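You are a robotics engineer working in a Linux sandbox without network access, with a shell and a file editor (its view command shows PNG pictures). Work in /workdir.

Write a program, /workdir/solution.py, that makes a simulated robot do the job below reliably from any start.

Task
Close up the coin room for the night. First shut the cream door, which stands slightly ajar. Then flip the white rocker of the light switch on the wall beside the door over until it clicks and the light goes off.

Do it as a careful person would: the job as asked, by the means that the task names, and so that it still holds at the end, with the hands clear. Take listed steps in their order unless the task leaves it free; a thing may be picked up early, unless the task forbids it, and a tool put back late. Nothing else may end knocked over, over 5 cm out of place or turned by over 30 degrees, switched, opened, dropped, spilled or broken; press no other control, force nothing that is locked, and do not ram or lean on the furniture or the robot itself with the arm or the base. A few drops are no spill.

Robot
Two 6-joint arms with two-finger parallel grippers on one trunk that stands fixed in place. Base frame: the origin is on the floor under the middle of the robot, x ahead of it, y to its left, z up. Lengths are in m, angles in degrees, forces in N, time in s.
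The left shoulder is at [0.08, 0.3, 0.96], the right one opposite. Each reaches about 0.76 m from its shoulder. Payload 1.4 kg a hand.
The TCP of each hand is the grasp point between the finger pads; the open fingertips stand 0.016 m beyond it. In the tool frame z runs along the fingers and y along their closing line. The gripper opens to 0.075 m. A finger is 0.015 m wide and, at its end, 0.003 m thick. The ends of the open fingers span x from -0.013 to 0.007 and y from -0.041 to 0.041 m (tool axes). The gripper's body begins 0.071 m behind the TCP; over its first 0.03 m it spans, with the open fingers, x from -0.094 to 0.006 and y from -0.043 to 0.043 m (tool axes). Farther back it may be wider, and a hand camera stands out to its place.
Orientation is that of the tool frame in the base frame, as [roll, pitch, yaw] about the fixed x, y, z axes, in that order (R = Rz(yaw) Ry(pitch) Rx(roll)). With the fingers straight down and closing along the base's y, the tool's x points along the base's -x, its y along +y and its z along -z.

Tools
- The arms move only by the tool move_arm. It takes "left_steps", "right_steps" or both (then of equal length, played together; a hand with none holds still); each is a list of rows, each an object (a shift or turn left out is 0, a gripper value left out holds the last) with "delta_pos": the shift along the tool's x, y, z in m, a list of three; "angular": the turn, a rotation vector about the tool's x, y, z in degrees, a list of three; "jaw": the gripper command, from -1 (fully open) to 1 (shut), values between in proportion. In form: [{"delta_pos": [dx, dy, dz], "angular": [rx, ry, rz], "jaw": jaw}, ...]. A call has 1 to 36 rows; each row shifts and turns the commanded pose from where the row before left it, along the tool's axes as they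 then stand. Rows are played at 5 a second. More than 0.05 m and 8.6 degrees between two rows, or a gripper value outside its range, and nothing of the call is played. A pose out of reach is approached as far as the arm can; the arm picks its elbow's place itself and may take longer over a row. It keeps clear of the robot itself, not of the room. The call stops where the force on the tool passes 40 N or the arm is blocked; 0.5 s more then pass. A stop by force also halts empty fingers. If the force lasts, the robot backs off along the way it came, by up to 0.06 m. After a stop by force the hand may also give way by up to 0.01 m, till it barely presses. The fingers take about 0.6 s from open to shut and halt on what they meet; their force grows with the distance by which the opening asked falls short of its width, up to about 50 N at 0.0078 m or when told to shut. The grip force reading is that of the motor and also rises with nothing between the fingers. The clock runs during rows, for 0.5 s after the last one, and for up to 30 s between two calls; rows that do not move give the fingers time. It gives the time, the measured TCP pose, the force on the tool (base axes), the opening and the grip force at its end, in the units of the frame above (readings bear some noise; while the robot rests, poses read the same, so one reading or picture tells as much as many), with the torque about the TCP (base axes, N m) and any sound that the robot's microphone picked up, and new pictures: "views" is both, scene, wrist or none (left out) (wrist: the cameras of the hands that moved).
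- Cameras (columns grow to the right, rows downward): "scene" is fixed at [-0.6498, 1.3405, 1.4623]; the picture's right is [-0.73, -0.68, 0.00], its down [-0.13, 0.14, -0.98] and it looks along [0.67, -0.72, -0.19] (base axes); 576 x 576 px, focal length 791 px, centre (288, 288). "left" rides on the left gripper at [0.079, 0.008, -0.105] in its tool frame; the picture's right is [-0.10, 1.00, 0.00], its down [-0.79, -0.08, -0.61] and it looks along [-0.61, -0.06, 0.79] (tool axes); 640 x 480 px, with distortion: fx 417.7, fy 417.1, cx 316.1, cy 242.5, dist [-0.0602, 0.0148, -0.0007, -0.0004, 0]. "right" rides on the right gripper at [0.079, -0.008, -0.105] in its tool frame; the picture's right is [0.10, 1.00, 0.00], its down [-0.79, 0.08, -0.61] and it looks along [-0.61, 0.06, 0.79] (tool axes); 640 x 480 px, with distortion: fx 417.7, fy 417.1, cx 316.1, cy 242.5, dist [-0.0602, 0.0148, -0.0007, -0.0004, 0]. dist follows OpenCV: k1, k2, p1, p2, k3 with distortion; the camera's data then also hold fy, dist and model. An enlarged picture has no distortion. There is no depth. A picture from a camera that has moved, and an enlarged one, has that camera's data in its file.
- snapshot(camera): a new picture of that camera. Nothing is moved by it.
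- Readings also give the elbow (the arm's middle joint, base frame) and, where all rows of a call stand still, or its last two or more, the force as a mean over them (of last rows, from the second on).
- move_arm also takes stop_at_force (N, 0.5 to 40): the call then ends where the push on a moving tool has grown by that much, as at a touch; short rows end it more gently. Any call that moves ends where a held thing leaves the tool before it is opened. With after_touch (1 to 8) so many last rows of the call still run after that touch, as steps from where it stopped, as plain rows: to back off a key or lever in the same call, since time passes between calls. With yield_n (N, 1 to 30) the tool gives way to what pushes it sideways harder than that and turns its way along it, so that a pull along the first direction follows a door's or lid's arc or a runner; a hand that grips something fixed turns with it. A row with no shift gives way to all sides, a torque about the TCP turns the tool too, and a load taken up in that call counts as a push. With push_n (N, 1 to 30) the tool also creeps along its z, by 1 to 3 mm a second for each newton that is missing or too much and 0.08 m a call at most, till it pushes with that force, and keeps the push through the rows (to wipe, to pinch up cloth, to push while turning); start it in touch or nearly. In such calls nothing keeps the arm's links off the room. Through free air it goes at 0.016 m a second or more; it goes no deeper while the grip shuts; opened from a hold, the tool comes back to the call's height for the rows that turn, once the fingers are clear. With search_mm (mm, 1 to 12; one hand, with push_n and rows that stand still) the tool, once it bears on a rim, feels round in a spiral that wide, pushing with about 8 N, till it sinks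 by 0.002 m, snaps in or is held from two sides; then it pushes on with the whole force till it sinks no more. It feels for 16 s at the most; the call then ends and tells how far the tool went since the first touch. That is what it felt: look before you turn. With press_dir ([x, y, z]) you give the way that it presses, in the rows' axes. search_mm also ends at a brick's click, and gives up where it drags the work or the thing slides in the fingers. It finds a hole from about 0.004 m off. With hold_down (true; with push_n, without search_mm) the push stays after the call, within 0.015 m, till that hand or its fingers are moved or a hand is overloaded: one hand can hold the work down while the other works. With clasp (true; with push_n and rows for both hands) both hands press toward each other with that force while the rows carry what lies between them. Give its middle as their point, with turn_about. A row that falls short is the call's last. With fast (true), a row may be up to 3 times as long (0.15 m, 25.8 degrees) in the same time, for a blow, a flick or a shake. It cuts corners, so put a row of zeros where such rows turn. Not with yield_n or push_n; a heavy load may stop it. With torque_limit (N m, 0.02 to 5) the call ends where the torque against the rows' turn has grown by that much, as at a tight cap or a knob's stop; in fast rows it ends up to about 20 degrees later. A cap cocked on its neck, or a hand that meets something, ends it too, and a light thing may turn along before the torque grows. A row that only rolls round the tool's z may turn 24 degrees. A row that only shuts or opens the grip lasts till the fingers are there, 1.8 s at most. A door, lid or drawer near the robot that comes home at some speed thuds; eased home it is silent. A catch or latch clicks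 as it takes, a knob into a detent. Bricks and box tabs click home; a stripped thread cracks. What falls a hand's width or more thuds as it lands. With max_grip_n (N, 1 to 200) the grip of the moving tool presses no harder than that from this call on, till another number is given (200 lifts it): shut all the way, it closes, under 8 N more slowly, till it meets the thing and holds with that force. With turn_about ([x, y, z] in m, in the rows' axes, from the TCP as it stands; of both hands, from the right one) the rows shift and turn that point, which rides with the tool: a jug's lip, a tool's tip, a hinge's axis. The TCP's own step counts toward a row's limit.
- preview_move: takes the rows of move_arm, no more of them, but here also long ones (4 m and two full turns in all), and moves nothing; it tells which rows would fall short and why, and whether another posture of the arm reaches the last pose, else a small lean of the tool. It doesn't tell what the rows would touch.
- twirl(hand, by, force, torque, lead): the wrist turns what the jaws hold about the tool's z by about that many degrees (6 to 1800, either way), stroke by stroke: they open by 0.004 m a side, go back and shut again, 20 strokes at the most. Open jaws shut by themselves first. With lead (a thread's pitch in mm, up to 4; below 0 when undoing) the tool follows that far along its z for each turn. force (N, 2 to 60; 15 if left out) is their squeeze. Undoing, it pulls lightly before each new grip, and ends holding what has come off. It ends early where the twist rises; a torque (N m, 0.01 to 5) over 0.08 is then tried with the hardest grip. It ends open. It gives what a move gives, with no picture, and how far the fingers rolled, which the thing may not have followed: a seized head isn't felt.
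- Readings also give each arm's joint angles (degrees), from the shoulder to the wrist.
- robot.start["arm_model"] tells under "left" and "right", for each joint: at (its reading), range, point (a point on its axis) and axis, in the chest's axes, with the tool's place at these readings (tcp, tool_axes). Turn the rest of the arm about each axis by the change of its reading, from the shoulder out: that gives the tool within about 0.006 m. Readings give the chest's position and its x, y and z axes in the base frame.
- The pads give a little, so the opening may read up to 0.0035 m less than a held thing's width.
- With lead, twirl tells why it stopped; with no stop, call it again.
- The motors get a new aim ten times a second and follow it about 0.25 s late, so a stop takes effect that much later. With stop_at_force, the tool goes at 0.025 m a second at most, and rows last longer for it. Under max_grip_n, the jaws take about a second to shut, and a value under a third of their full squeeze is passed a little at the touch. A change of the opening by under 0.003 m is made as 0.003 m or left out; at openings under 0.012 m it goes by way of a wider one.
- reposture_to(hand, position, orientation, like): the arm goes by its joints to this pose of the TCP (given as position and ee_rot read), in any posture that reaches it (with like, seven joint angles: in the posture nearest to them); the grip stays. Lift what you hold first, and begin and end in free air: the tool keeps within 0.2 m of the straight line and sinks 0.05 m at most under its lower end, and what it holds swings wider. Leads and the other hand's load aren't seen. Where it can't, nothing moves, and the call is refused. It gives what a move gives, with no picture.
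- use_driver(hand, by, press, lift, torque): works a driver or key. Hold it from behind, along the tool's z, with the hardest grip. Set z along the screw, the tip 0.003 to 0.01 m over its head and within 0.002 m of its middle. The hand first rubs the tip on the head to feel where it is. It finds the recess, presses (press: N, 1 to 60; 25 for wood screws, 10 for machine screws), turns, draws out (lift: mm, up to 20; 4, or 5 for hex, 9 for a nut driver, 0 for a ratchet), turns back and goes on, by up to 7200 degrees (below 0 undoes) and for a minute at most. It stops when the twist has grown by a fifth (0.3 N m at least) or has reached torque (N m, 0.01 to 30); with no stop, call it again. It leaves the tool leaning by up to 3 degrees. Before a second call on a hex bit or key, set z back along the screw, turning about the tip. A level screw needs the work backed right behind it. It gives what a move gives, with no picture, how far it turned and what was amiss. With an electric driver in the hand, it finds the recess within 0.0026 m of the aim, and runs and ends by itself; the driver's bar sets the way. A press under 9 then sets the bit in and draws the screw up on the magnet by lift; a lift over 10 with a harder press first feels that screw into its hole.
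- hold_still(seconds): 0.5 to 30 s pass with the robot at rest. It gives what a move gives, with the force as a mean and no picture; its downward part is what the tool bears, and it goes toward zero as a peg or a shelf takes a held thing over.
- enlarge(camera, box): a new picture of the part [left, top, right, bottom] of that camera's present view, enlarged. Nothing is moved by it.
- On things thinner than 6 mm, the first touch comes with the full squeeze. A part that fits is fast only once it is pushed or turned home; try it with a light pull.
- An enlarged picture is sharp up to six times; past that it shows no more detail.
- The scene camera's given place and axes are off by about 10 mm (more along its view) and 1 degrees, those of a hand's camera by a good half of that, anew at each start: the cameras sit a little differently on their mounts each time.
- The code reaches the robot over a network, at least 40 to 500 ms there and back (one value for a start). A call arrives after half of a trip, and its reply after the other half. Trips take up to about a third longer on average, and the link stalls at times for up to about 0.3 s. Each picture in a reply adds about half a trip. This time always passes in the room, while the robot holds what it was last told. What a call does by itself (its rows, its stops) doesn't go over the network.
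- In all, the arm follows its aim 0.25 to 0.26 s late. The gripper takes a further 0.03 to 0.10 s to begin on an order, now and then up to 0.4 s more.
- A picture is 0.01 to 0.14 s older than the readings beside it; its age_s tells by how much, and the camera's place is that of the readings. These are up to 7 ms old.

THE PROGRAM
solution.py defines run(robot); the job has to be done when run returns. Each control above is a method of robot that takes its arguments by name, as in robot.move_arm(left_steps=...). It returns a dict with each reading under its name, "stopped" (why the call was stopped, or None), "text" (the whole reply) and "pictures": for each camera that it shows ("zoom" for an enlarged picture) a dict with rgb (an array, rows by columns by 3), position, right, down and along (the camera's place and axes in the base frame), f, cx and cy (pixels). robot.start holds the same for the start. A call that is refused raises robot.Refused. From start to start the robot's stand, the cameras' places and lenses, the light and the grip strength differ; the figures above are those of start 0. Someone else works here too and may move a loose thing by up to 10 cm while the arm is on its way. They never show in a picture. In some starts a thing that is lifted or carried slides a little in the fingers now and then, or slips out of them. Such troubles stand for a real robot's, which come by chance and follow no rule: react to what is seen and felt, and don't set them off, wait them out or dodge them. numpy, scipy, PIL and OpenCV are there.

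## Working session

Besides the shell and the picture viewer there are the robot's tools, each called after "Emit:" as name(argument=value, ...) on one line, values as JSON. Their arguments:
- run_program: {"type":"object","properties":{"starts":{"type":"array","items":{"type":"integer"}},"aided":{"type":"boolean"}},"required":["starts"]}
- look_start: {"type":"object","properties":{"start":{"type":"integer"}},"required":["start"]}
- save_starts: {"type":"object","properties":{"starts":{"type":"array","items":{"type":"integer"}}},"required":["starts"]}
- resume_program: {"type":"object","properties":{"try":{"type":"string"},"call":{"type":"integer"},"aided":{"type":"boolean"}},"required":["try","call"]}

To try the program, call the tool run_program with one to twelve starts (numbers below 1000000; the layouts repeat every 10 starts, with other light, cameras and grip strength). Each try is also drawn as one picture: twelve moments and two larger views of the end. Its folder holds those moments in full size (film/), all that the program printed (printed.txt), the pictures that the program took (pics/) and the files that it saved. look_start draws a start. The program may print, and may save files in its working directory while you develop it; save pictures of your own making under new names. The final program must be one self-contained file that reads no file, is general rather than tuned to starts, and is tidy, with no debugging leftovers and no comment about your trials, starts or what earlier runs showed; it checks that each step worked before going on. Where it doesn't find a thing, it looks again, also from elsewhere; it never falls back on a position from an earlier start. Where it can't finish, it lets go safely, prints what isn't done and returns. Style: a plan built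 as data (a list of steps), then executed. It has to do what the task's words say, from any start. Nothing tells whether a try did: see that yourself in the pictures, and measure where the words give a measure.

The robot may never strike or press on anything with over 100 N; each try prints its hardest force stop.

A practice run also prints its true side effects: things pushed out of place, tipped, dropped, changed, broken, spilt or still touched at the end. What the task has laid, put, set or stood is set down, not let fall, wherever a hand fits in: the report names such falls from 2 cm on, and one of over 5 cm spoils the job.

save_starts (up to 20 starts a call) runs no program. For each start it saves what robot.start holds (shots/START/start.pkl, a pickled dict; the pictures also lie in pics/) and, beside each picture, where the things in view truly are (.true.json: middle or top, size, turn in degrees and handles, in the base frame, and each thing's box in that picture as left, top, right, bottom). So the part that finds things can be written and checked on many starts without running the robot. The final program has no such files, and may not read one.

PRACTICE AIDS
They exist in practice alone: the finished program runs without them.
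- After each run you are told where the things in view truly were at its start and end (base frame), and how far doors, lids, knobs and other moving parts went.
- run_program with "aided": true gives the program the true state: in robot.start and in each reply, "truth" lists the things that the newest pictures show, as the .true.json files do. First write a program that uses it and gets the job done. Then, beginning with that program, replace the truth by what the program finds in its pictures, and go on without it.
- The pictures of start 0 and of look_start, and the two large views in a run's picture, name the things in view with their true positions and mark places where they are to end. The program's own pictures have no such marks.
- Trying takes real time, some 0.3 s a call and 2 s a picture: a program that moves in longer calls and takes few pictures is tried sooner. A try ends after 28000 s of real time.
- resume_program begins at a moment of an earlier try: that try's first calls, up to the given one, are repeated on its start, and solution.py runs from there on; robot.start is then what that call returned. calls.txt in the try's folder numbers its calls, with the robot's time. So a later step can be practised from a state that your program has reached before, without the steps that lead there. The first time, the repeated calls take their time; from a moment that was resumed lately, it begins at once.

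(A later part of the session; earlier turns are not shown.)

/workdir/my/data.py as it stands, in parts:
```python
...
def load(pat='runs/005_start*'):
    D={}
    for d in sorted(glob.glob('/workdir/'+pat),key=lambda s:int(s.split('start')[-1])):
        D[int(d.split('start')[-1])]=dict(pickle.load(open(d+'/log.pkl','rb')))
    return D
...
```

View /workdir/runs/006_start4/film.png

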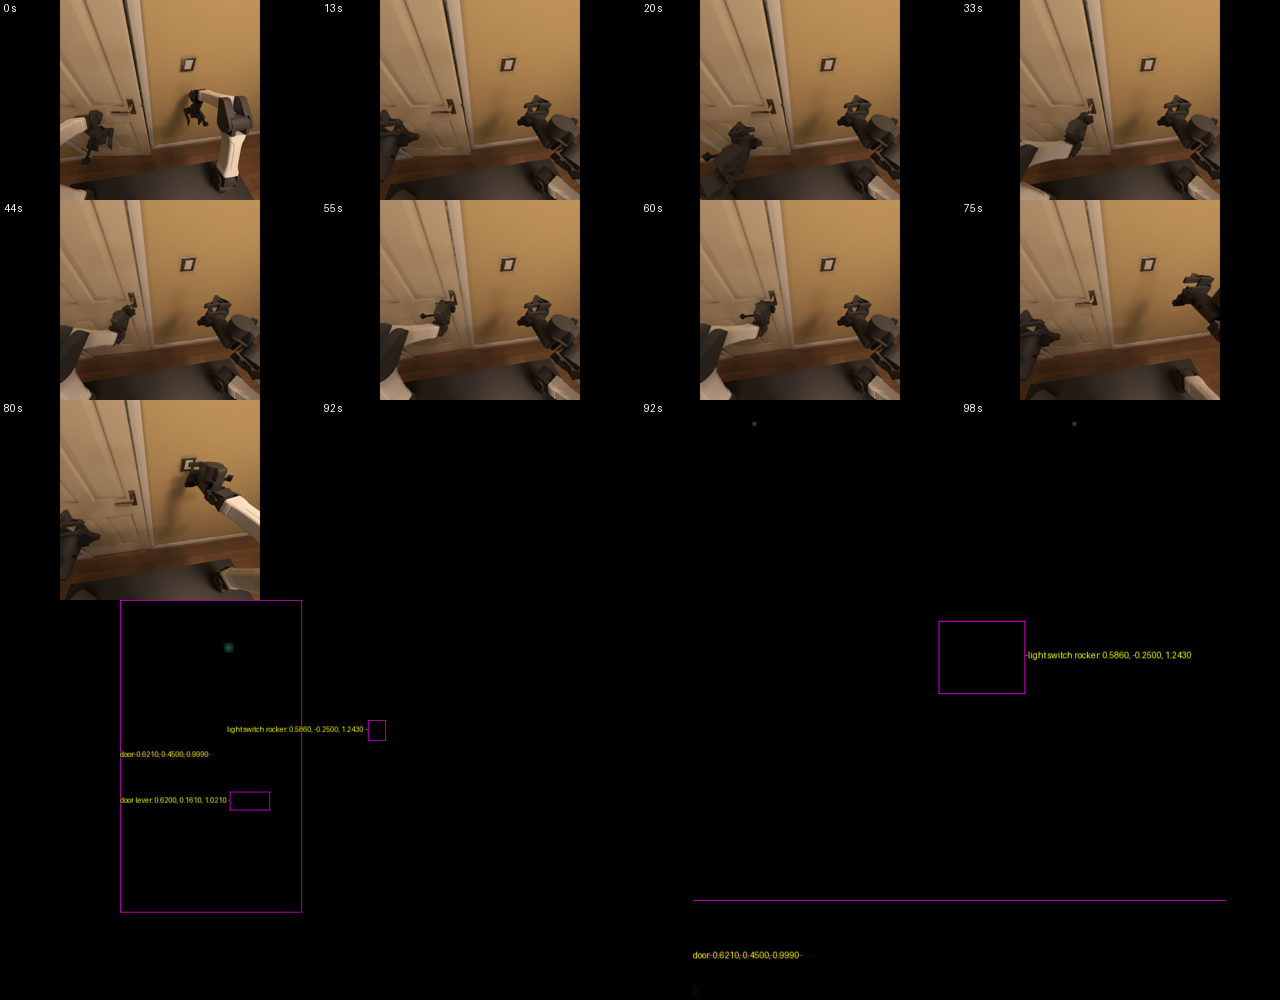

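Emit:
run_program(starts=[0,1,2,3,5,6,7,8,9,10,11,12], aided=true)

```text
start 0: the program ran to its end; ended at 104 s after 63 calls; force stops 0; side effects: none; picture: runs/007_start0/film.png
truly, at the start (base frame, m): door middle [0.624, 0.5, 0.999], turned to 7.0 degrees (shut 0.0, open 100.0); light switch rocker middle [0.636, -0.2, 1.243], turned to 7.0 degrees (shut -7.0, open 7.0); door lever middle [0.589, 0.214, 1.021], turned to -0.0 degrees (shut 0.0, open 40.0)
truly, at the end (base frame, m): door middle [0.672, 0.5, 0.999], turned to -0.0 degrees (shut 0.0, open 100.0); light switch rocker middle [0.636, -0.2, 1.243], turned to -7.0 degrees (shut -7.0, open 7.0); door lever middle [0.672, 0.211, 1.021], turned to -0.0 degrees (shut 0.0, open 40.0)
truly, parts that move: door turns from 0 (shut) to 100 (open) degrees: 7 at the start, -0 to 7 on the way, -0 at the end; light switch rocker turns from -7 (shut) to 7 (open) degrees: 7 at the start, -7 to 7 on the way, -7 at the end; door lever turns from 0 (shut) to 40 (open) degrees: -0 at the start, -0 to 38.9 on the way, -0 at the end
Done: raise the hands
Done: shut the door
Done: switch the light off

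start 1: the program ran to its end; ended at 114 s after 68 calls; force stops 0; side effects: none; picture: runs/007_start1/film.png
truly, at the start (base frame, m): door middle [0.574, 0.45, 0.999], turned to 7.0 degrees (shut 0.0, open 100.0); light switch rocker middle [0.586, -0.25, 1.243], turned to 7.0 degrees (shut -7.0, open 7.0); door lever middle [0.539, 0.164, 1.021], turned to -0.0 degrees (shut 0.0, open 40.0)
truly, at the end (base frame, m): door middle [0.621, 0.45, 0.999], turned to 0.1 degrees (shut 0.0, open 100.0); light switch rocker middle [0.586, -0.25, 1.243], turned to -7.0 degrees (shut -7.0, open 7.0); door lever middle [0.621, 0.161, 1.021], turned to -0.0 degrees (shut 0.0, open 40.0)
truly, parts that move: door turns from 0 (shut) to 100 (open) degrees: 7 at the start, 0 to 7 on the way, 0.1 at the end; light switch rocker turns from -7 (shut) to 7 (open) degrees: 7 at the start, -7 to 7 on the way, -7 at the end; door lever turns from 0 (shut) to 40 (open) degrees: -0 at the start, -0 to 37.1 on the way, -0 at the end
Done: raise the hands
Done: shut the door
Done: switch the light off

start 2: the program ran to its end; ended at 112 s after 65 calls; force stops 0; side effects: none; picture: runs/007_start2/film.png
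truly, at the start (base frame, m): door middle [0.624, 0.45, 0.999], turned to 7.0 degrees (shut 0.0, open 100.0); light switch rocker middle [0.636, -0.25, 1.243], turned to 7.0 degrees (shut -7.0, open 7.0); door lever middle [0.589, 0.164, 1.021], turned to -0.0 degrees (shut 0.0, open 40.0)
truly, at the end (base frame, m): door middle [0.672, 0.45, 0.999], turned to 0.0 degrees (shut 0.0, open 100.0); light switch rocker middle [0.636, -0.25, 1.243], turned to -6.9 degrees (shut -7.0, open 7.0); door lever middle [0.672, 0.161, 1.021], turned to -0.0 degrees (shut 0.0, open 40.0)
truly, parts that move: door turns from 0 (shut) to 100 (open) degrees: 7 at the start, -0 to 7 on the way, 0 at the end; light switch rocker turns from -7 (shut) to 7 (open) degrees: 7 at the start, -6.9 to 7 on the way, -6.9 at the end; door lever turns from 0 (shut) to 40 (open) degrees: -0 at the start, -0 to 36 on the way, -0 at the end
Done: raise the hands
Done: shut the door
Done: switch the light off

start 3: the program ran to its end; ended at 114 s after 66 calls; force stops 0; side effects: none; picture: runs/007_start3/film.png
truly, at the start (base frame, m): door middle [0.624, 0.5, 0.999], turned to 7.0 degrees (shut 0.0, open 100.0); light switch rocker middle [0.636, -0.2, 1.243], turned to 7.0 degrees (shut -7.0, open 7.0); door lever middle [0.589, 0.214, 1.021], turned to -0.0 degrees (shut 0.0, open 40.0)
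truly, at the end (base frame, m): door middle [0.672, 0.5, 0.999], turned to 0.0 degrees (shut 0.0, open 100.0); light switch rocker middle [0.636, -0.2, 1.243], turned to -7.0 degrees (shut -7.0, open 7.0); door lever middle [0.671, 0.211, 1.021], turned to -0.0 degrees (shut 0.0, open 40.0)
truly, parts that move: door turns from 0 (shut) to 100 (open) degrees: 7 at the start, -0 to 7 on the way, 0 at the end; light switch rocker turns from -7 (shut) to 7 (open) degrees: 7 at the start, -7 to 7 on the way, -7 at the end; door lever turns from 0 (shut) to 40 (open) degrees: -0 at the start, -0 to 38.1 on the way, -0 at the end
Done: raise the hands
Done: shut the door
Done: switch the light off

start 5: the program ran to its end; ended at 103 s after 66 calls; force stops 0; side effects: none; picture: runs/007_start5/film.png
truly, at the start (base frame, m): door middle [0.624, 0.45, 0.999], turned to 7.0 degrees (shut 0.0, open 100.0); light switch rocker middle [0.636, -0.25, 1.243], turned to 7.0 degrees (shut -7.0, open 7.0); door lever middle [0.589, 0.164, 1.021], turned to -0.0 degrees (shut 0.0, open 40.0)
truly, at the end (base frame, m): door middle [0.672, 0.45, 0.999], turned to 0.1 degrees (shut 0.0, open 100.0); light switch rocker middle [0.636, -0.25, 1.243], turned to -6.9 degrees (shut -7.0, open 7.0); door lever middle [0.671, 0.161, 1.021], turned to -0.0 degrees (shut 0.0, open 40.0)
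truly, parts that move: door turns from 0 (shut) to 100 (open) degrees: 7 at the start, -0 to 7 on the way, 0.1 at the end; light switch rocker turns from -7 (shut) to 7 (open) degrees: 7 at the start, -6.9 to 7 on the way, -6.9 at the end; door lever turns from 0 (shut) to 40 (open) degrees: -0 at the start, -0 to 37.6 on the way, -0 at the end
Done: raise the hands
Done: shut the door
Done: switch the light off

start 6: the program ran to its end; ended at 96 s after 66 calls; force stops 0; side effects: none; picture: runs/007_start6/film.png
truly, at the start (base frame, m): door middle [0.624, 0.5, 0.999], turned to 7.0 degrees (shut 0.0, open 100.0); light switch rocker middle [0.636, -0.2, 1.243], turned to 7.0 degrees (shut -7.0, open 7.0); door lever middle [0.589, 0.214, 1.021], turned to -0.0 degrees (shut 0.0, open 40.0)
truly, at the end (base frame, m): door middle [0.671, 0.5, 0.999], turned to 0.1 degrees (shut 0.0, open 100.0); light switch rocker middle [0.636, -0.2, 1.243], turned to -6.9 degrees (shut -7.0, open 7.0); door lever middle [0.671, 0.211, 1.021], turned to -0.0 degrees (shut 0.0, open 40.0)
truly, parts that move: door turns from 0 (shut) to 100 (open) degrees: 7 at the start, -0 to 7 on the way, 0.1 at the end; light switch rocker turns from -7 (shut) to 7 (open) degrees: 7 at the start, -6.9 to 7 on the way, -6.9 at the end; door lever turns from 0 (shut) to 40 (open) degrees: -0 at the start, -0 to 37.7 on the way, -0 at the end
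Done: raise the hands
Done: shut the door
Done: switch the light off

start 7: the program ran to its end; ended at 107 s after 66 calls; force stops 0; side effects: none; picture: runs/007_start7/film.png
truly, at the start (base frame, m): door middle [0.574, 0.45, 0.999], turned to 7.0 degrees (shut 0.0, open 100.0); light switch rocker middle [0.586, -0.25, 1.243], turned to 7.0 degrees (shut -7.0, open 7.0); door lever middle [0.539, 0.164, 1.021], turned to -0.0 degrees (shut 0.0, open 40.0)
truly, at the end (base frame, m): door middle [0.622, 0.45, 0.999], turned to 0.0 degrees (shut 0.0, open 100.0); light switch rocker middle [0.586, -0.25, 1.243], turned to -7.0 degrees (shut -7.0, open 7.0); door lever middle [0.622, 0.161, 1.021], turned to -0.0 degrees (shut 0.0, open 40.0)
truly, parts that move: door turns from 0 (shut) to 100 (open) degrees: 7 at the start, -0 to 7 on the way, 0 at the end; light switch rocker turns from -7 (shut) to 7 (open) degrees: 7 at the start, -7 to 7 on the way, -7 at the end; door lever turns from 0 (shut) to 40 (open) degrees: -0 at the start, -0 to 37.8 on the way, -0 at the end
Done: raise the hands
Done: shut the door
Done: switch the light off

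start 8: the program ran to its end; ended at 104 s after 65 calls; force stops 0; side effects: none; picture: runs/007_start8/film.png
truly, at the start (base frame, m): door middle [0.624, 0.45, 0.999], turned to 7.0 degrees (shut 0.0, open 100.0); light switch rocker middle [0.636, -0.25, 1.243], turned to 7.0 degrees (shut -7.0, open 7.0); door lever middle [0.589, 0.164, 1.021], turned to -0.0 degrees (shut 0.0, open 40.0)
truly, at the end (base frame, m): door middle [0.672, 0.45, 0.999], turned to 0.0 degrees (shut 0.0, open 100.0); light switch rocker middle [0.636, -0.25, 1.243], turned to -6.9 degrees (shut -7.0, open 7.0); door lever middle [0.672, 0.161, 1.021], turned to -0.0 degrees (shut 0.0, open 40.0)
truly, parts that move: door turns from 0 (shut) to 100 (open) degrees: 7 at the start, -0 to 7 on the way, 0 at the end; light switch rocker turns from -7 (shut) to 7 (open) degrees: 7 at the start, -7 to 7 on the way, -6.9 at the end; door lever turns from 0 (shut) to 40 (open) degrees: -0 at the start, -0 to 36.4 on the way, -0 at the end
Done: raise the hands
Done: shut the door
Done: switch the light off

start 9: the program ran to its end; ended at 100 s after 64 calls; force stops 0; side effects: none; picture: runs/007_start9/film.png
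truly, at the start (base frame, m): door middle [0.624, 0.5, 0.999], turned to 7.0 degrees (shut 0.0, open 100.0); light switch rocker middle [0.636, -0.2, 1.243], turned to 7.0 degrees (shut -7.0, open 7.0); door lever middle [0.589, 0.214, 1.021], turned to -0.0 degrees (shut 0.0, open 40.0)
truly, at the end (base frame, m): door middle [0.671, 0.5, 0.999], turned to 0.1 degrees (shut 0.0, open 100.0); light switch rocker middle [0.636, -0.2, 1.243], turned to -6.9 degrees (shut -7.0, open 7.0); door lever middle [0.671, 0.211, 1.021], turned to -0.0 degrees (shut 0.0, open 40.0)
truly, parts that move: door turns from 0 (shut) to 100 (open) degrees: 7 at the start, -0 to 7 on the way, 0.1 at the end; light switch rocker turns from -7 (shut) to 7 (open) degrees: 7 at the start, -6.9 to 7 on the way, -6.9 at the end; door lever turns from 0 (shut) to 40 (open) degrees: -0 at the start, -0 to 40 on the way, -0 at the end
Done: raise the hands
Done: shut the door
Done: switch the light off

start 10: the program ran to its end; ended at 106 s after 66 calls; force stops 0; side effects: none; picture: runs/007_start10/film.png
truly, at the start (base frame, m): door middle [0.624, 0.5, 0.999], turned to 7.0 degrees (shut 0.0, open 100.0); light switch rocker middle [0.636, -0.2, 1.243], turned to 7.0 degrees (shut -7.0, open 7.0); door lever middle [0.589, 0.214, 1.021], turned to -0.0 degrees (shut 0.0, open 40.0)
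truly, at the end (base frame, m): door middle [0.672, 0.5, 0.999], turned to -0.0 degrees (shut 0.0, open 100.0); light switch rocker middle [0.636, -0.2, 1.243], turned to -6.9 degrees (shut -7.0, open 7.0); door lever middle [0.672, 0.211, 1.021], turned to -0.0 degrees (shut 0.0, open 40.0)
truly, parts that move: door turns from 0 (shut) to 100 (open) degrees: 7 at the start, -0 to 7 on the way, -0 at the end; light switch rocker turns from -7 (shut) to 7 (open) degrees: 7 at the start, -6.9 to 7 on the way, -6.9 at the end; door lever turns from 0 (shut) to 40 (open) degrees: -0 at the start, -0 to 40 on the way, -0 at the end
Done: raise the hands
Done: shut the door
Done: switch the light off

start 11: the program ran to its end; ended at 100 s after 68 calls; force stops 0; side effects: none; picture: runs/007_start11/film.png
truly, at the start (base frame, m): door middle [0.574, 0.45, 0.999], turned to 7.0 degrees (shut 0.0, open 100.0); light switch rocker middle [0.586, -0.25, 1.243], turned to 7.0 degrees (shut -7.0, open 7.0); door lever middle [0.539, 0.164, 1.021], turned to -0.0 degrees (shut 0.0, open 40.0)
truly, at the end (base frame, m): door middle [0.621, 0.45, 0.999], turned to 0.1 degrees (shut 0.0, open 100.0); light switch rocker middle [0.586, -0.25, 1.243], turned to -7.0 degrees (shut -7.0, open 7.0); door lever middle [0.62, 0.161, 1.021], turned to -0.0 degrees (shut 0.0, open 40.0)
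truly, parts that move: door turns from 0 (shut) to 100 (open) degrees: 7 at the start, -0 to 7 on the way, 0.1 at the end; light switch rocker turns from -7 (shut) to 7 (open) degrees: 7 at the start, -7 to 7 on the way, -7 at the end; door lever turns from 0 (shut) to 40 (open) degrees: -0 at the start, -0 to 36.8 on the way, -0 at the end
Done: raise the hands
Done: shut the door
Done: switch the light off

start 12: the program ran to its end; ended at 114 s after 65 calls; force stops 0; side effects: none; picture: runs/007_start12/film.png
truly, at the start (base frame, m): door middle [0.624, 0.45, 0.999], turned to 7.0 degrees (shut 0.0, open 100.0); light switch rocker middle [0.636, -0.25, 1.243], turned to 7.0 degrees (shut -7.0, open 7.0); door lever middle [0.589, 0.164, 1.021], turned to -0.0 degrees (shut 0.0, open 40.0)
truly, at the end (base frame, m): door middle [0.672, 0.45, 0.999], turned to 0.1 degrees (shut 0.0, open 100.0); light switch rocker middle [0.636, -0.25, 1.243], turned to -6.9 degrees (shut -7.0, open 7.0); door lever middle [0.671, 0.161, 1.021], turned to -0.0 degrees (shut 0.0, open 40.0)
truly, parts that move: door turns from 0 (shut) to 100 (open) degrees: 7 at the start, -0 to 7 on the way, 0.1 at the end; light switch rocker turns from -7 (shut) to 7 (open) degrees: 7 at the start, -6.9 to 7 on the way, -6.9 at the end; door lever turns from 0 (shut) to 40 (open) degrees: -0 at the start, -0 to 36.1 on the way, -0 at the end
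Done: raise the hands
Done: shut the door
Done: switch the light off
```

```bash
cd /workdir && cat my/show.py; cat > my/sum.py <<'EOF'
import pickle,sys,glob,numpy as np
from collections import defaultdict
for d in sys.argv[1:]:
    L=pickle.load(open(d+'/log.pkl','rb'))
    f=defaultdict(float);n=defaultdict(int);snd=[];odd=set()
    for e in L:
        if e[0] in('start','fix'): continue
        st,side,k,r=e
        f[st]=max(f[st],np.linalg.norm(r[side+'_contact_force']));n[st]+=1
        for l in r['text'].splitlines():
            if l.startswith('heard'): snd.append(st[:9]+':'+l[7:])
        if 'out of reach' in r['text']: odd.add(st+' OOR')
        if r['stopped']: odd.add(st+' '+r['stopped'])
    print(d.split('/')[-1],' '.join(f"{s[:7]}={f[s]:.0f}/{n[s]}" for s in f),snd,odd)
EOF
python3 my/sum.py runs/007_start*
```

```text
import pickle,sys,numpy as np
np.set_printoptions(precision=4,suppress=True,linewidth=200)
for e in pickle.load(open(sys.argv[1]+'/log.pkl','rb')):
    if e[0]=='fix': print('FIX',{k:(v[0].mean(0),round(v[3]*1000,1)) for k,v in e[1].items()})
    elif e[0]!='start':
        st,h,k,r=e
        if len(sys.argv)>2 and st not in sys.argv[2:]: continue
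        print(st[:9],h[0],r['clock'],r[h+'_position'],r[h+'_contact_force'],r[h+'_gripper_width'],[t['now'] for t in r.get('truth',[])],*[l[:150] for l in r['text'].split('\n') if any(w in l for w in('heard','stopped','reach'))])
007_start0 raise_h=3/4 search=3/4 measure=7/8 grip_le=5/4 turn_le=4/1 ease_do=23/15 let_lev=16/1 test_la=20/7 let_go=6/6 press_r=13/11 ['ease_door:click', 'press_roc:click'] set()
007_start1 raise_h=4/4 search=4/5 measure=4/8 grip_le=5/4 turn_le=6/1 ease_do=28/16 let_lev=22/1 test_la=23/9 let_go=6/6 press_r=8/12 ['ease_door:click', 'let_lever:thud', 'press_roc:click'] set()
007_start10 raise_h=4/4 search=2/4 measure=6/8 grip_le=5/4 turn_le=4/1 ease_do=34/16 let_lev=23/1 test_la=17/8 let_go=7/6 press_r=11/12 ['ease_door:click', 'let_go:thud', 'press_roc:click'] set()
007_start11 raise_h=4/4 search=3/5 measure=5/8 grip_le=4/4 turn_le=4/1 ease_do=26/16 let_lev=23/1 test_la=23/9 let_go=5/6 press_r=9/12 ['ease_door:click', 'press_roc:click'] set()
007_start12 raise_h=3/4 search=4/5 measure=6/8 grip_le=5/4 turn_le=3/1 ease_do=29/16 let_lev=22/1 test_la=21/8 let_go=5/6 press_r=10/10 ['ease_door:click', 'let_lever:thud', 'press_roc:click'] set()
007_start2 raise_h=4/4 search=4/5 measure=5/8 grip_le=5/4 turn_le=3/1 ease_do=36/16 let_lev=20/1 test_la=23/9 let_go=7/6 press_r=10/9 ['ease_door:click', 'let_lever:thud', 'press_roc:click'] set()
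007_start3 raise_h=3/4 search=3/4 measure=5/8 grip_le=6/4 turn_le=4/1 ease_do=32/16 let_lev=25/1 test_la=25/9 let_go=5/6 press_r=10/11 ['ease_door:click', 'let_lever:thud', 'press_roc:click'] set()
007_start5 raise_h=3/4 search=3/5 measure=5/8 grip_le=7/4 turn_le=2/1 ease_do=32/16 let_lev=26/1 test_la=27/9 let_go=4/6 press_r=10/10 ['ease_door:click', 'let_lever:thud', 'press_roc:click'] set()
007_start6 raise_h=3/4 search=3/4 measure=5/8 grip_le=5/4 turn_le=4/1 ease_do=29/16 let_lev=23/1 test_la=18/8 let_go=6/6 press_r=11/12 ['ease_door:click', 'let_lever:thud', 'press_roc:click'] set()
007_start7 raise_h=3/4 search=4/5 measure=4/8 grip_le=5/4 turn_le=4/1 ease_do=29/16 let_lev=23/1 test_la=25/9 let_go=6/6 press_r=10/10 ['ease_door:click', 'let_lever:thud', 'press_roc:click'] set()
007_start8 raise_h=2/4 search=4/5 measure=6/8 grip_le=7/4 turn_le=5/1 ease_do=32/16 let_lev=26/1 test_la=24/9 let_go=5/6 press_r=9/9 ['ease_door:click', 'let_lever:thud', 'press_roc:click'] set()
007_start9 raise_h=4/4 search=3/4 measure=5/8 grip_le=4/4 turn_le=3/1 ease_do=31/16 let_lev=24/1 test_la=19/8 let_go=6/6 press_r=10/10 ['ease_door:click', 'let_go:thud', 'press_roc:click'] set()
```

```bash
cd /workdir && for s in 0 1 2 3 9 10; do echo == $s; python3 my/show.py runs/007_start$s press_rocker | cut -c1-200; done
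```

```text
== 0
FIX {'door lever': (array([0.5167, 0.2365, 1.0191]), np.float64(0.2)), 'light switch': (array([ 0.6243, -0.2025,  1.2332]), np.float64(0.0))}
FIX {'door lever': (array([0.5174, 0.2365, 1.0218]), np.float64(0.9)), 'light switch': (array([ 0.6243, -0.2025,  1.2332]), np.float64(0.0))}
FIX {'door lever': (array([0.5174, 0.2365, 1.0218]), np.float64(0.9)), 'light switch': (array([ 0.6174, -0.2043,  1.2298]), np.float64(0.0))}
FIX {'door lever': (array([0.5174, 0.2365, 1.0218]), np.float64(0.9)), 'light switch': (array([ 0.6405, -0.196 ,  1.2446]), np.float64(0.2))}
press_roc r 86.2 [0.5593, -0.2322, 1.2563] [-2.9, -2.1, -2.8] 0.0 [-0.0, 7.0, -0.0]
press_roc r 88.6 [0.6035, -0.1957, 1.2621] [-5.8, -3.2, -4.4] 0.0 [-0.0, 7.0, -0.0]
press_roc r 89.5 [0.6058, -0.195, 1.2626] [-5.0, -1.9, -3.9] 0.0 [-0.0, 7.0, -0.0]
press_roc r 90.5 [0.6083, -0.1942, 1.2625] [-4.5, -1.7, -2.8] 0.0 [-0.0, 7.0, -0.0]
press_roc r 91.4 [0.61, -0.1944, 1.2636] [-5.6, -2.1, -4.2] 0.0 [-0.0, 7.0, -0.0]
press_roc r 92.3 [0.6118, -0.1945, 1.2626] [-4.4, -2.4, -2.0] 0.0 [-0.0, 7.0, -0.0]
press_roc r 93.2 [0.6145, -0.1939, 1.2625] [-5.2, -1.7, -3.0] 0.0 [-0.0, 7.0, -0.0]
press_roc r 94.2 [0.6169, -0.1936, 1.2635] [-5.9, -1.6, -2.6] 0.0 [-0.0, 5.7, -0.0]
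press_roc r 95.1 [0.6184, -0.1936, 1.264] [-6.0, -0.7, -3.5] 0.0 [-0.0, 1.7, -0.0]
press_roc r 96.0 [0.6212, -0.1938, 1.2637] [-10.4, -4.6, -6.8] 0.0 [-0.0, -7.0, -0.0] heard: click
press_roc r 97.3 [0.6077, -0.1944, 1.2594] [5.8, 1.2, 3.9] 0.0 [-0.0, -7.0, -0.0]
== 1
FIX {'light switch': (array([ 0.5815, -0.2611,  1.2407]), np.float64(0.0)), 'door lever': (array([0.4489, 0.197 , 1.0387]), np.float64(0.1))}
FIX {'light switch': (array([ 0.5815, -0.2611,  1.2407]), np.float64(0.0)), 'door lever': (array([0.4561, 0.1891, 1.031 ]), np.float64(0.6))}
FIX {'light switch': (array([ 0.5806, -0.2605,  1.2401]), np.float64(0.0)), 'door lever': (array([0.4561, 0.1891, 1.031 ]), np.float64(0.6))}
FIX {'light switch': (array([ 0.5843, -0.2464,  1.2482]), np.float64(0.2)), 'door lever': (array([0.4561, 0.1891, 1.031 ]), np.float64(0.6))}
press_roc r 94.8 [0.5034, -0.2828, 1.2554] [-2.8, -1.4, -1.7] 0.0 [0.1, 7.0, -0.0]
press_roc r 97.2 [0.5471, -0.2477, 1.2722] [-3.4, -1.2, -3.8] 0.0 [0.1, 7.0, -0.0]
press_roc r 98.2 [0.5479, -0.2469, 1.2715] [0.8, -0.8, 1.2] 0.0 [0.1, 7.0, -0.0]
press_roc r 99.2 [0.5483, -0.2458, 1.2674] [0.3, -0.3, 2.2] 0.0 [0.1, 7.0, -0.0]
press_roc r 100.2 [0.5515, -0.2449, 1.2627] [-2.0, -1.3, -0.1] 0.0 [0.1, 7.0, -0.0]
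press_roc r 101.2 [0.5544, -0.2446, 1.2593] [-3.4, -1.2, -2.7] 0.0 [0.1, 7.0, -0.0]
press_roc r 102.2 [0.5561, -0.244, 1.26] [-2.7, -1.3, -1.2] 0.0 [0.1, 7.0, -0.0]
press_roc r 103.2 [0.559, -0.2441, 1.2601] [-5.5, -1.9, -3.9] 0.0 [0.1, 7.0, -0.0]
press_roc r 104.2 [0.5611, -0.2444, 1.2599] [-4.0, -0.6, -4.0] 0.0 [0.1, 7.0, -0.0]
press_roc r 105.1 [0.5626, -0.244, 1.2605] [-6.6, -2.2, -4.2] 0.0 [0.1, 4.6, -0.0]
press_roc r 106.1 [0.5651, -0.2438, 1.2607] [-5.1, -0.7, -3.6] 0.0 [0.1, -7.0, -0.0] heard: click
press_roc r 107.5 [0.5513, -0.2457, 1.2709] [3.6, 0.8, 2.0] 0.0 [0.1, -7.0, -0.0]
== 2
FIX {'light switch': (array([ 0.619 , -0.2629,  1.2474]), np.float64(0.0)), 'door lever': (array([0.5101, 0.1983, 1.0133]), np.float64(0.1))}
FIX {'light switch': (array([ 0.619 , -0.2629,  1.2474]), np.float64(0.0)), 'door lever': (array([0.5216, 0.1905, 1.0129]), np.float64(1.0))}
FIX {'light switch': (array([ 0.6144, -0.2655,  1.2448]), np.float64(0.0)), 'door lever': (array([0.5216, 0.1905, 1.0129]), np.float64(1.0))}
FIX {'light switch': (array([ 0.6341, -0.2477,  1.2481]), np.float64(0.3)), 'door lever': (array([0.5216, 0.1905, 1.0129]), np.float64(1.0))}
press_roc r 96.0 [0.5535, -0.2834, 1.2593] [-2.3, -0.6, -1.2] 0.0 [0.0, 7.0, -0.0]
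press_roc r 98.4 [0.5979, -0.2486, 1.2681] [-5.8, -1.2, -4.5] 0.0 [0.0, 7.0, -0.0]
press_roc r 99.4 [0.6006, -0.2474, 1.2681] [-5.1, -1.9, -4.2] 0.0 [0.0, 7.0, -0.0]
press_roc r 100.4 [0.6032, -0.2472, 1.2685] [-3.9, -1.6, -2.5] 0.0 [0.0, 7.0, -0.0]
press_roc r 101.4 [0.6046, -0.2474, 1.2693] [-5.6, -1.5, -4.2] 0.0 [0.0, 7.0, -0.0]
press_roc r 102.3 [0.6076, -0.2481, 1.2687] [-7.8, -1.3, -6.1] 0.0 [0.0, 7.0, -0.0]
press_roc r 103.3 [0.6097, -0.2473, 1.2681] [-5.6, -1.4, -4.3] 0.0 [0.0, 5.0, -0.0]
press_roc r 104.3 [0.6123, -0.2473, 1.2684] [-5.7, -1.1, -2.9] 0.0 [0.0, -6.9, -0.0] heard: click
press_roc r 105.7 [0.6009, -0.2477, 1.2643] [8.1, 1.9, 4.1] 0.0 [0.0, -6.9, -0.0]
== 3
FIX {'door lever': (array([0.5202, 0.2369, 1.0092]), np.float64(0.1)), 'light switch': (array([ 0.6135, -0.2096,  1.2502]), np.float64(0.0))}
FIX {'door lever': (array([0.5157, 0.2365, 1.0165]), np.float64(0.8)), 'light switch': (array([ 0.6135, -0.2096,  1.2502]), np.float64(0.0))}
FIX {'door lever': (array([0.5157, 0.2365, 1.0165]), np.float64(0.8)), 'light switch': (array([ 0.6151, -0.2083,  1.2504]), np.float64(0.0))}
FIX {'door lever': (array([0.5157, 0.2365, 1.0165]), np.float64(0.8)), 'light switch': (array([ 0.6326, -0.1978,  1.2524]), np.float64(0.2))}
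press_roc r 95.8 [0.55, -0.2346, 1.2641] [-1.8, -1.4, -1.7] 0.0 [0.0, 7.0, -0.0]
press_roc r 98.2 [0.597, -0.1978, 1.272] [-3.7, -3.3, -3.4] 0.0 [0.0, 7.0, -0.0]
press_roc r 99.2 [0.5996, -0.198, 1.2721] [-8.1, -2.2, -6.1] 0.0 [0.0, 7.0, -0.0]
press_roc r 100.2 [0.6014, -0.1975, 1.2711] [-4.5, -2.6, -3.2] 0.0 [0.0, 7.0, -0.0]
press_roc r 101.2 [0.603, -0.1972, 1.273] [-7.4, -1.6, -4.6] 0.0 [0.0, 7.0, -0.0]
press_roc r 102.2 [0.6057, -0.1962, 1.2716] [-5.1, -2.0, -3.5] 0.0 [0.0, 7.0, -0.0]
press_roc r 103.3 [0.6081, -0.1963, 1.2723] [-6.7, -1.1, -4.6] 0.0 [0.0, 7.0, -0.0]
press_roc r 104.3 [0.6104, -0.196, 1.2729] [-5.7, -0.7, -2.8] 0.0 [0.0, 5.5, -0.0]
press_roc r 105.3 [0.6119, -0.1959, 1.2731] [-8.3, -2.7, -5.6] 0.0 [0.0, 1.5, -0.0]
press_roc r 106.3 [0.6149, -0.1959, 1.2729] [-6.4, -0.7, -3.3] 0.0 [0.0, -7.0, -0.0] heard: click
press_roc r 107.8 [0.5992, -0.1964, 1.2685] [8.2, 3.1, 4.6] 0.0 [0.0, -7.0, -0.0]
== 9
FIX {'door lever': (array([0.5193, 0.2426, 1.0054]), np.float64(0.2)), 'light switch': (array([ 0.631 , -0.2112,  1.2297]), np.float64(0.0))}
FIX {'door lever': (array([0.5189, 0.2359, 1.0161]), np.float64(0.8)), 'light switch': (array([ 0.631 , -0.2112,  1.2297]), np.float64(0.0))}
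FIX {'door lever': (array([0.5189, 0.2359, 1.0161]), np.float64(0.8)), 'light switch': (array([ 0.6297, -0.2128,  1.2283]), np.float64(0.0))}
FIX {'door lever': (array([0.5189, 0.2359, 1.0161]), np.float64(0.8)), 'light switch': (array([ 0.6391, -0.1923,  1.2472]), np.float64(0.2))}
press_roc r 84.8 [0.5584, -0.2301, 1.2576] [-2.5, -1.4, -1.3] 0.0 [0.1, 7.0, -0.0]
press_roc r 87.1 [0.6037, -0.1932, 1.2662] [-4.6, -2.7, -3.6] 0.0 [0.1, 7.0, -0.0]
press_roc r 87.9 [0.6063, -0.1923, 1.2676] [-7.9, -2.9, -5.0] 0.0 [0.1, 7.0, -0.0]
press_roc r 88.8 [0.6081, -0.192, 1.2664] [-5.1, -1.4, -3.4] 0.0 [0.1, 7.0, -0.0]
press_roc r 89.6 [0.6101, -0.1915, 1.2668] [-4.2, -0.8, -2.9] 0.0 [0.1, 7.0, -0.0]
press_roc r 90.5 [0.6128, -0.1909, 1.2672] [-4.1, -2.0, -2.9] 0.0 [0.1, 7.0, -0.0]
press_roc r 91.3 [0.6152, -0.1914, 1.2669] [-6.7, -1.7, -4.6] 0.0 [0.1, 6.6, -0.0]
press_roc r 92.2 [0.6171, -0.1909, 1.2677] [-5.3, -2.4, -4.2] 0.0 [0.1, 1.0, -0.0]
press_roc r 93.1 [0.6193, -0.1903, 1.2669] [-5.6, -2.7, -3.9] 0.0 [0.1, -6.9, -0.0] heard: click
press_roc r 94.3 [0.6075, -0.1926, 1.2598] [4.2, 2.2, 2.4] 0.0 [0.1, -6.9, -0.0]
== 10
FIX {'door lever': (array([0.5145, 0.2336, 1.0199]), np.float64(0.2)), 'light switch': (array([ 0.624 , -0.204 ,  1.2332]), np.float64(0.0))}
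FIX {'door lever': (array([0.5186, 0.2344, 1.0207]), np.float64(0.7)), 'light switch': (array([ 0.624 , -0.204 ,  1.2332]), np.float64(0.0))}
FIX {'door lever': (array([0.5186, 0.2344, 1.0207]), np.float64(0.7)), 'light switch': (array([ 0.6259, -0.2019,  1.2339]), np.float64(0.0))}
FIX {'door lever': (array([0.5186, 0.2344, 1.0207]), np.float64(0.7)), 'light switch': (array([ 0.637 , -0.1977,  1.2455]), np.float64(0.2))}
press_roc r 88.6 [0.5561, -0.2346, 1.2569] [-0.8, -1.1, -0.1] 0.0 [-0.0, 7.0, -0.0]
press_roc r 91.0 [0.5983, -0.1967, 1.2633] [-4.8, -1.9, -3.0] 0.0 [-0.0, 7.0, -0.0]
press_roc r 91.9 [0.6009, -0.1964, 1.2641] [-4.7, -2.1, -2.3] 0.0 [-0.0, 7.0, -0.0]
press_roc r 92.8 [0.6037, -0.1964, 1.2646] [-4.4, -1.8, -3.2] 0.0 [-0.0, 7.0, -0.0]
press_roc r 93.7 [0.6063, -0.1958, 1.2648] [-5.7, -2.1, -3.0] 0.0 [-0.0, 7.0, -0.0]
press_roc r 94.6 [0.6077, -0.1958, 1.2639] [-6.0, -2.2, -4.8] 0.0 [-0.0, 7.0, -0.0]
press_roc r 95.6 [0.6108, -0.1948, 1.2644] [-6.7, -2.3, -4.4] 0.0 [-0.0, 7.0, -0.0]
press_roc r 96.5 [0.6126, -0.1943, 1.2651] [-5.8, -2.4, -5.0] 0.0 [-0.0, 7.0, -0.0]
press_roc r 97.4 [0.6144, -0.1943, 1.2646] [-8.0, -2.2, -5.2] 0.0 [-0.0, 7.0, -0.0]
press_roc r 98.3 [0.6171, -0.1941, 1.2655] [-6.0, -1.2, -3.5] 0.0 [-0.0, 5.1, -0.0]
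press_roc r 99.2 [0.6195, -0.1941, 1.2652] [-6.8, -1.7, -4.7] 0.0 [-0.0, -6.9, -0.0] heard: click
press_roc r 100.6 [0.6038, -0.1971, 1.2607] [8.6, 3.9, 5.1] 0.0 [-0.0, -6.9, -0.0]
```

```bash
cd /workdir && for s in 2 10 11 5; do echo == $s; python3 my/show.py runs/007_start$s grip_lever turn_lever_down ease_door_home let_lever_up test_latch let_go | grep -v FIX | grep ' l ' | sed '8,17d' | cut -c1-200; done
```

```text
== 2
grip_leve l 28.8 [0.4815, 0.209, 1.0122] [-3.2, 0.6, 0.4] 0.0749 [7.0, 7.0, -0.0]
grip_leve l 30.8 [0.528, 0.2072, 1.0174] [-4.9, 1.5, 0.2] 0.0749 [7.0, 7.0, -0.0]
grip_leve l 32.6 [0.5289, 0.2068, 1.0168] [-3.7, 0.3, -0.3] 0.0161 [7.0, 7.0, -0.0]
grip_leve l 33.6 [0.5285, 0.2048, 1.0172] [2.1, -0.6, -0.8] 0.0156 [7.0, 7.0, -0.0]
turn_leve l 37.2 [0.5292, 0.1904, 0.9765] [1.2, -0.7, 2.8] 0.0156 [6.9, 7.0, 35.7]
ease_door l 38.4 [0.5314, 0.1911, 0.9762] [-6.3, 1.5, 5.0] 0.0156 [6.7, 7.0, 35.8]
ease_door l 39.6 [0.5379, 0.1899, 0.9762] [-4.4, -1.3, 1.7] 0.0156 [6.2, 7.0, 35.9]
ease_door l 52.6 [0.6033, 0.1811, 0.9771] [-4.7, 0.1, 1.4] 0.0156 [0.5, 7.0, 35.8] heard: click
ease_door l 53.8 [0.6092, 0.1808, 0.9768] [-8.3, -0.9, 1.7] 0.0156 [-0.0, 7.0, 35.8]
ease_door l 55.0 [0.6097, 0.1807, 0.9765] [-17.9, 3.3, 1.8] 0.0156 [-0.0, 7.0, 35.7]
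ease_door l 56.2 [0.6104, 0.1808, 0.9757] [-34.7, 7.9, 4.1] 0.0156 [-0.0, 7.0, 36.0]
let_lever l 62.6 [0.6105, 0.196, 1.0168] [-20.3, 0.0, 0.3] 0.0153 [-0.0, 7.0, -0.0] heard: thud
test_latc l 63.8 [0.6103, 0.1958, 1.017] [-13.6, -1.3, 1.1] 0.0153 [-0.0, 7.0, -0.0]
test_latc l 65.0 [0.6102, 0.1958, 1.0174] [-7.4, -2.6, 0.2] 0.0153 [-0.0, 7.0, -0.0]
test_latc l 66.2 [0.6099, 0.1957, 1.0176] [-0.2, -4.3, 0.7] 0.0153 [-0.0, 7.0, -0.0]
test_latc l 67.4 [0.6091, 0.1955, 1.0176] [3.4, -4.2, 1.0] 0.0153 [0.1, 7.0, -0.0]
test_latc l 68.5 [0.6078, 0.1953, 1.0178] [7.6, -3.9, 0.4] 0.0153 [0.1, 7.0, -0.0]
test_latc l 69.8 [0.607, 0.1933, 1.0181] [12.4, -4.7, -0.8] 0.0153 [0.1, 7.0, -0.0]
test_latc l 70.9 [0.6066, 0.1928, 1.0183] [17.2, -3.7, -1.0] 0.0153 [0.2, 7.0, -0.0]
test_latc l 72.1 [0.6061, 0.1927, 1.0185] [23.1, -4.1, -0.5] 0.0153 [0.2, 7.0, -0.0]
test_latc l 73.9 [0.6092, 0.1928, 1.0176] [-4.4, 3.1, -0.5] 0.0153 [0.0, 7.0, -0.0]
let_go l 74.9 [0.6091, 0.1925, 1.0178] [0.5, 0.7, -0.2] 0.0153 [0.0, 7.0, -0.0]
let_go l 76.7 [0.6092, 0.1924, 1.0177] [0.9, -0.4, -0.5] 0.0749 [0.0, 7.0, -0.0]
let_go l 79.5 [0.49, 0.1899, 1.0143] [6.4, -2.4, -2.0] 0.0749 [0.0, 7.0, -0.0]
== 10
grip_leve l 25.5 [0.478, 0.2528, 1.0209] [-3.2, 0.7, 0.0] 0.075 [7.0, 7.0, -0.0]
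grip_leve l 27.4 [0.5263, 0.25, 1.025] [-4.5, 1.0, 0.0] 0.075 [7.0, 7.0, -0.0]
grip_leve l 29.1 [0.5267, 0.2498, 1.0212] [-2.7, -0.2, 0.6] 0.0155 [7.0, 7.0, 3.1]
grip_leve l 30.1 [0.5264, 0.2491, 1.0213] [0.1, 0.5, 0.5] 0.0155 [7.0, 7.0, 3.1]
turn_leve l 33.6 [0.5279, 0.2349, 0.9823] [0.4, 0.6, 4.3] 0.0158 [6.7, 7.0, 40.0]
ease_door l 34.7 [0.5316, 0.2348, 0.9822] [-5.2, -0.7, 3.2] 0.0158 [6.4, 7.0, 40.0]
ease_door l 35.9 [0.537, 0.2341, 0.9822] [-4.0, -1.1, 2.7] 0.0158 [6.0, 7.0, 40.0]
ease_door l 48.2 [0.6022, 0.2264, 0.9828] [-6.6, -0.9, 1.4] 0.0155 [0.4, 7.0, 40.0] heard: click
ease_door l 49.4 [0.6069, 0.2259, 0.9825] [-12.4, -0.6, 1.3] 0.0155 [-0.0, 7.0, 40.0]
ease_door l 50.5 [0.6074, 0.226, 0.9821] [-22.0, 1.3, 3.0] 0.0155 [-0.0, 7.0, 40.0]
ease_door l 51.6 [0.608, 0.2262, 0.9814] [-33.3, 2.7, 5.3] 0.0155 [-0.0, 7.0, 40.0]
let_lever l 57.9 [0.6104, 0.2407, 1.02] [-22.4, -1.8, 1.3] 0.0152 [-0.0, 7.0, 3.3]
test_latc l 59.0 [0.6102, 0.2407, 1.0203] [-13.5, -4.0, 2.2] 0.0152 [-0.0, 7.0, 3.3]
test_latc l 60.2 [0.6101, 0.2404, 1.0207] [-6.6, -4.0, 3.3] 0.0152 [-0.0, 7.0, 3.2]
test_latc l 61.3 [0.6094, 0.24, 1.0217] [-1.4, -4.1, 1.7] 0.0152 [-0.0, 7.0, 2.7]
test_latc l 62.4 [0.6089, 0.2398, 1.0222] [2.5, -4.1, 1.1] 0.0152 [0.0, 7.0, 2.7]
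test_latc l 63.6 [0.607, 0.2397, 1.0225] [6.9, -3.4, 0.4] 0.0152 [0.1, 7.0, 2.7]
test_latc l 64.7 [0.6067, 0.2389, 1.0227] [13.2, -3.2, -0.6] 0.0152 [0.1, 7.0, 2.7]
test_latc l 65.8 [0.6059, 0.2372, 1.023] [16.7, -3.5, 0.2] 0.0152 [0.1, 7.0, 2.7]
test_latc l 67.4 [0.6087, 0.2392, 1.0224] [-6.9, 2.5, -0.3] 0.0152 [-0.0, 7.0, 2.2]
let_go l 68.3 [0.6088, 0.2392, 1.0228] [-2.9, 1.3, 0.4] 0.0152 [-0.0, 7.0, 2.1]
let_go l 70.5 [0.6088, 0.2394, 1.0227] [-2.0, -0.3, -0.5] 0.0747 [-0.0, 7.0, -0.0] heard: thud
let_go l 73.2 [0.4918, 0.2404, 1.0186] [6.2, -1.8, -1.6] 0.0747 [-0.0, 7.0, -0.0]
== 11
grip_leve l 25.6 [0.4168, 0.2074, 1.0322] [-3.6, 1.6, -0.1] 0.0749 [7.0, 7.0, -0.0]
grip_leve l 27.4 [0.4627, 0.2068, 1.0322] [-4.2, 1.3, -0.6] 0.0749 [7.0, 7.0, -0.0]
grip_leve l 29.0 [0.4641, 0.2067, 1.034] [-1.5, -1.3, 0.1] 0.0163 [7.0, 7.0, -0.0]
grip_leve l 29.8 [0.464, 0.2062, 1.034] [-0.8, 0.0, 0.9] 0.0157 [7.0, 7.0, -0.0]
turn_leve l 33.2 [0.4643, 0.1901, 0.9914] [1.3, 1.5, 2.9] 0.0157 [6.9, 7.0, 36.1]
ease_door l 34.2 [0.4685, 0.1908, 0.9912] [-4.1, 1.8, 3.4] 0.0157 [6.6, 7.0, 36.3]
ease_door l 35.2 [0.473, 0.1903, 0.9912] [-5.1, -1.0, 2.1] 0.0157 [6.2, 7.0, 36.4]
ease_door l 46.3 [0.5381, 0.181, 0.9912] [-4.8, -0.2, 0.9] 0.0157 [0.6, 7.0, 36.7] heard: click
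ease_door l 47.3 [0.5433, 0.1806, 0.9911] [-4.5, -0.6, 1.5] 0.0157 [0.1, 7.0, 36.7]
ease_door l 48.3 [0.545, 0.1808, 0.9907] [-15.8, 3.4, 1.9] 0.0157 [-0.0, 7.0, 36.7]
ease_door l 49.3 [0.5453, 0.181, 0.9901] [-25.5, 4.7, 2.4] 0.0157 [-0.0, 7.0, 36.7]
let_lever l 55.5 [0.5449, 0.1962, 1.033] [-23.3, 1.7, 0.8] 0.0157 [-0.0, 7.0, -0.0]
test_latc l 56.5 [0.5447, 0.1961, 1.0333] [-17.2, -0.3, 0.8] 0.0157 [-0.0, 7.0, -0.0]
test_latc l 57.5 [0.5444, 0.1961, 1.0338] [-7.8, -3.1, 1.1] 0.0157 [-0.0, 7.0, -0.0]
test_latc l 58.5 [0.544, 0.1959, 1.0342] [-2.0, -4.9, 2.1] 0.0157 [-0.0, 7.0, -0.0]
test_latc l 59.5 [0.5435, 0.1956, 1.0346] [2.6, -6.4, 0.6] 0.0157 [0.0, 7.0, -0.0]
test_latc l 60.5 [0.5419, 0.1956, 1.0348] [6.7, -5.1, 0.3] 0.0157 [0.1, 7.0, -0.0]
test_latc l 61.5 [0.5413, 0.1947, 1.0353] [10.7, -4.7, -0.5] 0.0157 [0.1, 7.0, -0.0]
test_latc l 62.5 [0.541, 0.1931, 1.0354] [15.7, -4.7, 0.2] 0.0157 [0.1, 7.0, -0.0]
test_latc l 63.5 [0.5406, 0.1926, 1.0358] [22.0, -5.6, 0.5] 0.0157 [0.2, 7.0, -0.0]
test_latc l 65.1 [0.5425, 0.1952, 1.0345] [-5.4, 2.9, 0.4] 0.0157 [0.1, 7.0, -0.0]
let_go l 65.9 [0.5421, 0.1942, 1.035] [0.9, 0.2, -0.1] 0.0157 [0.1, 7.0, -0.0]
let_go l 67.9 [0.542, 0.195, 1.0347] [0.8, -0.6, -0.4] 0.0749 [0.1, 7.0, -0.0]
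let_go l 70.6 [0.424, 0.195, 1.0372] [4.9, -2.1, -0.6] 0.0749 [0.1, 7.0, -0.0]
== 5
grip_leve l 26.4 [0.478, 0.2091, 1.0166] [-6.2, 2.8, 0.1] 0.0749 [7.0, 7.0, -0.0]
grip_leve l 28.3 [0.5247, 0.2085, 1.019] [-4.5, 1.0, 0.2] 0.0749 [7.0, 7.0, -0.0]
grip_leve l 29.9 [0.5259, 0.2079, 1.0191] [-2.7, 0.7, 0.3] 0.0158 [7.0, 7.0, -0.0]
grip_leve l 30.8 [0.5258, 0.2077, 1.0192] [-1.1, -0.6, 0.0] 0.0158 [7.0, 7.0, -0.0]
turn_leve l 34.2 [0.5264, 0.192, 0.9748] [0.0, -0.1, 2.0] 0.0158 [6.9, 7.0, 37.1]
ease_door l 35.3 [0.5297, 0.1918, 0.9746] [-4.2, 0.4, 3.1] 0.0158 [6.6, 7.0, 37.2]
ease_door l 36.3 [0.5346, 0.1907, 0.9747] [-5.0, -0.9, 2.2] 0.0158 [6.2, 7.0, 37.3]
ease_door l 48.0 [0.6001, 0.1815, 0.9749] [-5.3, 0.5, 1.6] 0.0158 [0.5, 7.0, 37.2] heard: click
ease_door l 49.0 [0.6056, 0.1811, 0.9747] [-10.1, 1.7, 2.0] 0.0158 [-0.0, 7.0, 37.2]
ease_door l 50.1 [0.6061, 0.1812, 0.9744] [-20.1, 3.5, 1.8] 0.0158 [-0.0, 7.0, 37.1]
ease_door l 51.1 [0.6067, 0.181, 0.9737] [-31.4, 6.4, 3.7] 0.0158 [-0.0, 7.0, 37.6]
let_lever l 57.4 [0.6073, 0.1963, 1.0184] [-25.6, 3.6, 0.3] 0.0158 [-0.0, 7.0, -0.0] heard: thud
test_latc l 58.5 [0.607, 0.1963, 1.0186] [-15.8, -0.1, 1.8] 0.0158 [-0.0, 7.0, -0.0]
test_latc l 59.6 [0.6067, 0.1965, 1.019] [-10.4, -0.5, 2.7] 0.0158 [-0.0, 7.0, -0.0]
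test_latc l 60.7 [0.6063, 0.1965, 1.0194] [-0.3, -3.9, 0.6] 0.0158 [-0.0, 7.0, -0.0]
test_latc l 61.7 [0.6054, 0.1964, 1.0196] [2.3, -3.5, 0.4] 0.0158 [0.1, 7.0, -0.0]
test_latc l 62.8 [0.6045, 0.1963, 1.0198] [7.2, -2.8, -0.3] 0.0158 [0.1, 7.0, -0.0]
test_latc l 63.8 [0.6038, 0.1947, 1.0202] [11.7, -4.6, 0.2] 0.0158 [0.1, 7.0, -0.0]
test_latc l 64.9 [0.6034, 0.1937, 1.0202] [17.6, -4.6, -0.2] 0.0155 [0.2, 7.0, -0.0]
test_latc l 66.0 [0.6032, 0.1935, 1.0206] [25.9, -6.1, -0.6] 0.0155 [0.2, 7.0, -0.0]
test_latc l 67.8 [0.6055, 0.1945, 1.0194] [-4.3, 2.1, 0.4] 0.0155 [0.1, 7.0, -0.0]
let_go l 68.7 [0.6056, 0.1947, 1.0196] [2.5, -0.5, -0.2] 0.0155 [0.1, 7.0, -0.0]
let_go l 70.3 [0.6057, 0.195, 1.0198] [1.9, -0.4, -0.3] 0.0749 [0.1, 7.0, -0.0]
let_go l 73.0 [0.4879, 0.1953, 1.0186] [4.2, -0.6, -1.3] 0.0749 [0.1, 7.0, -0.0]
```

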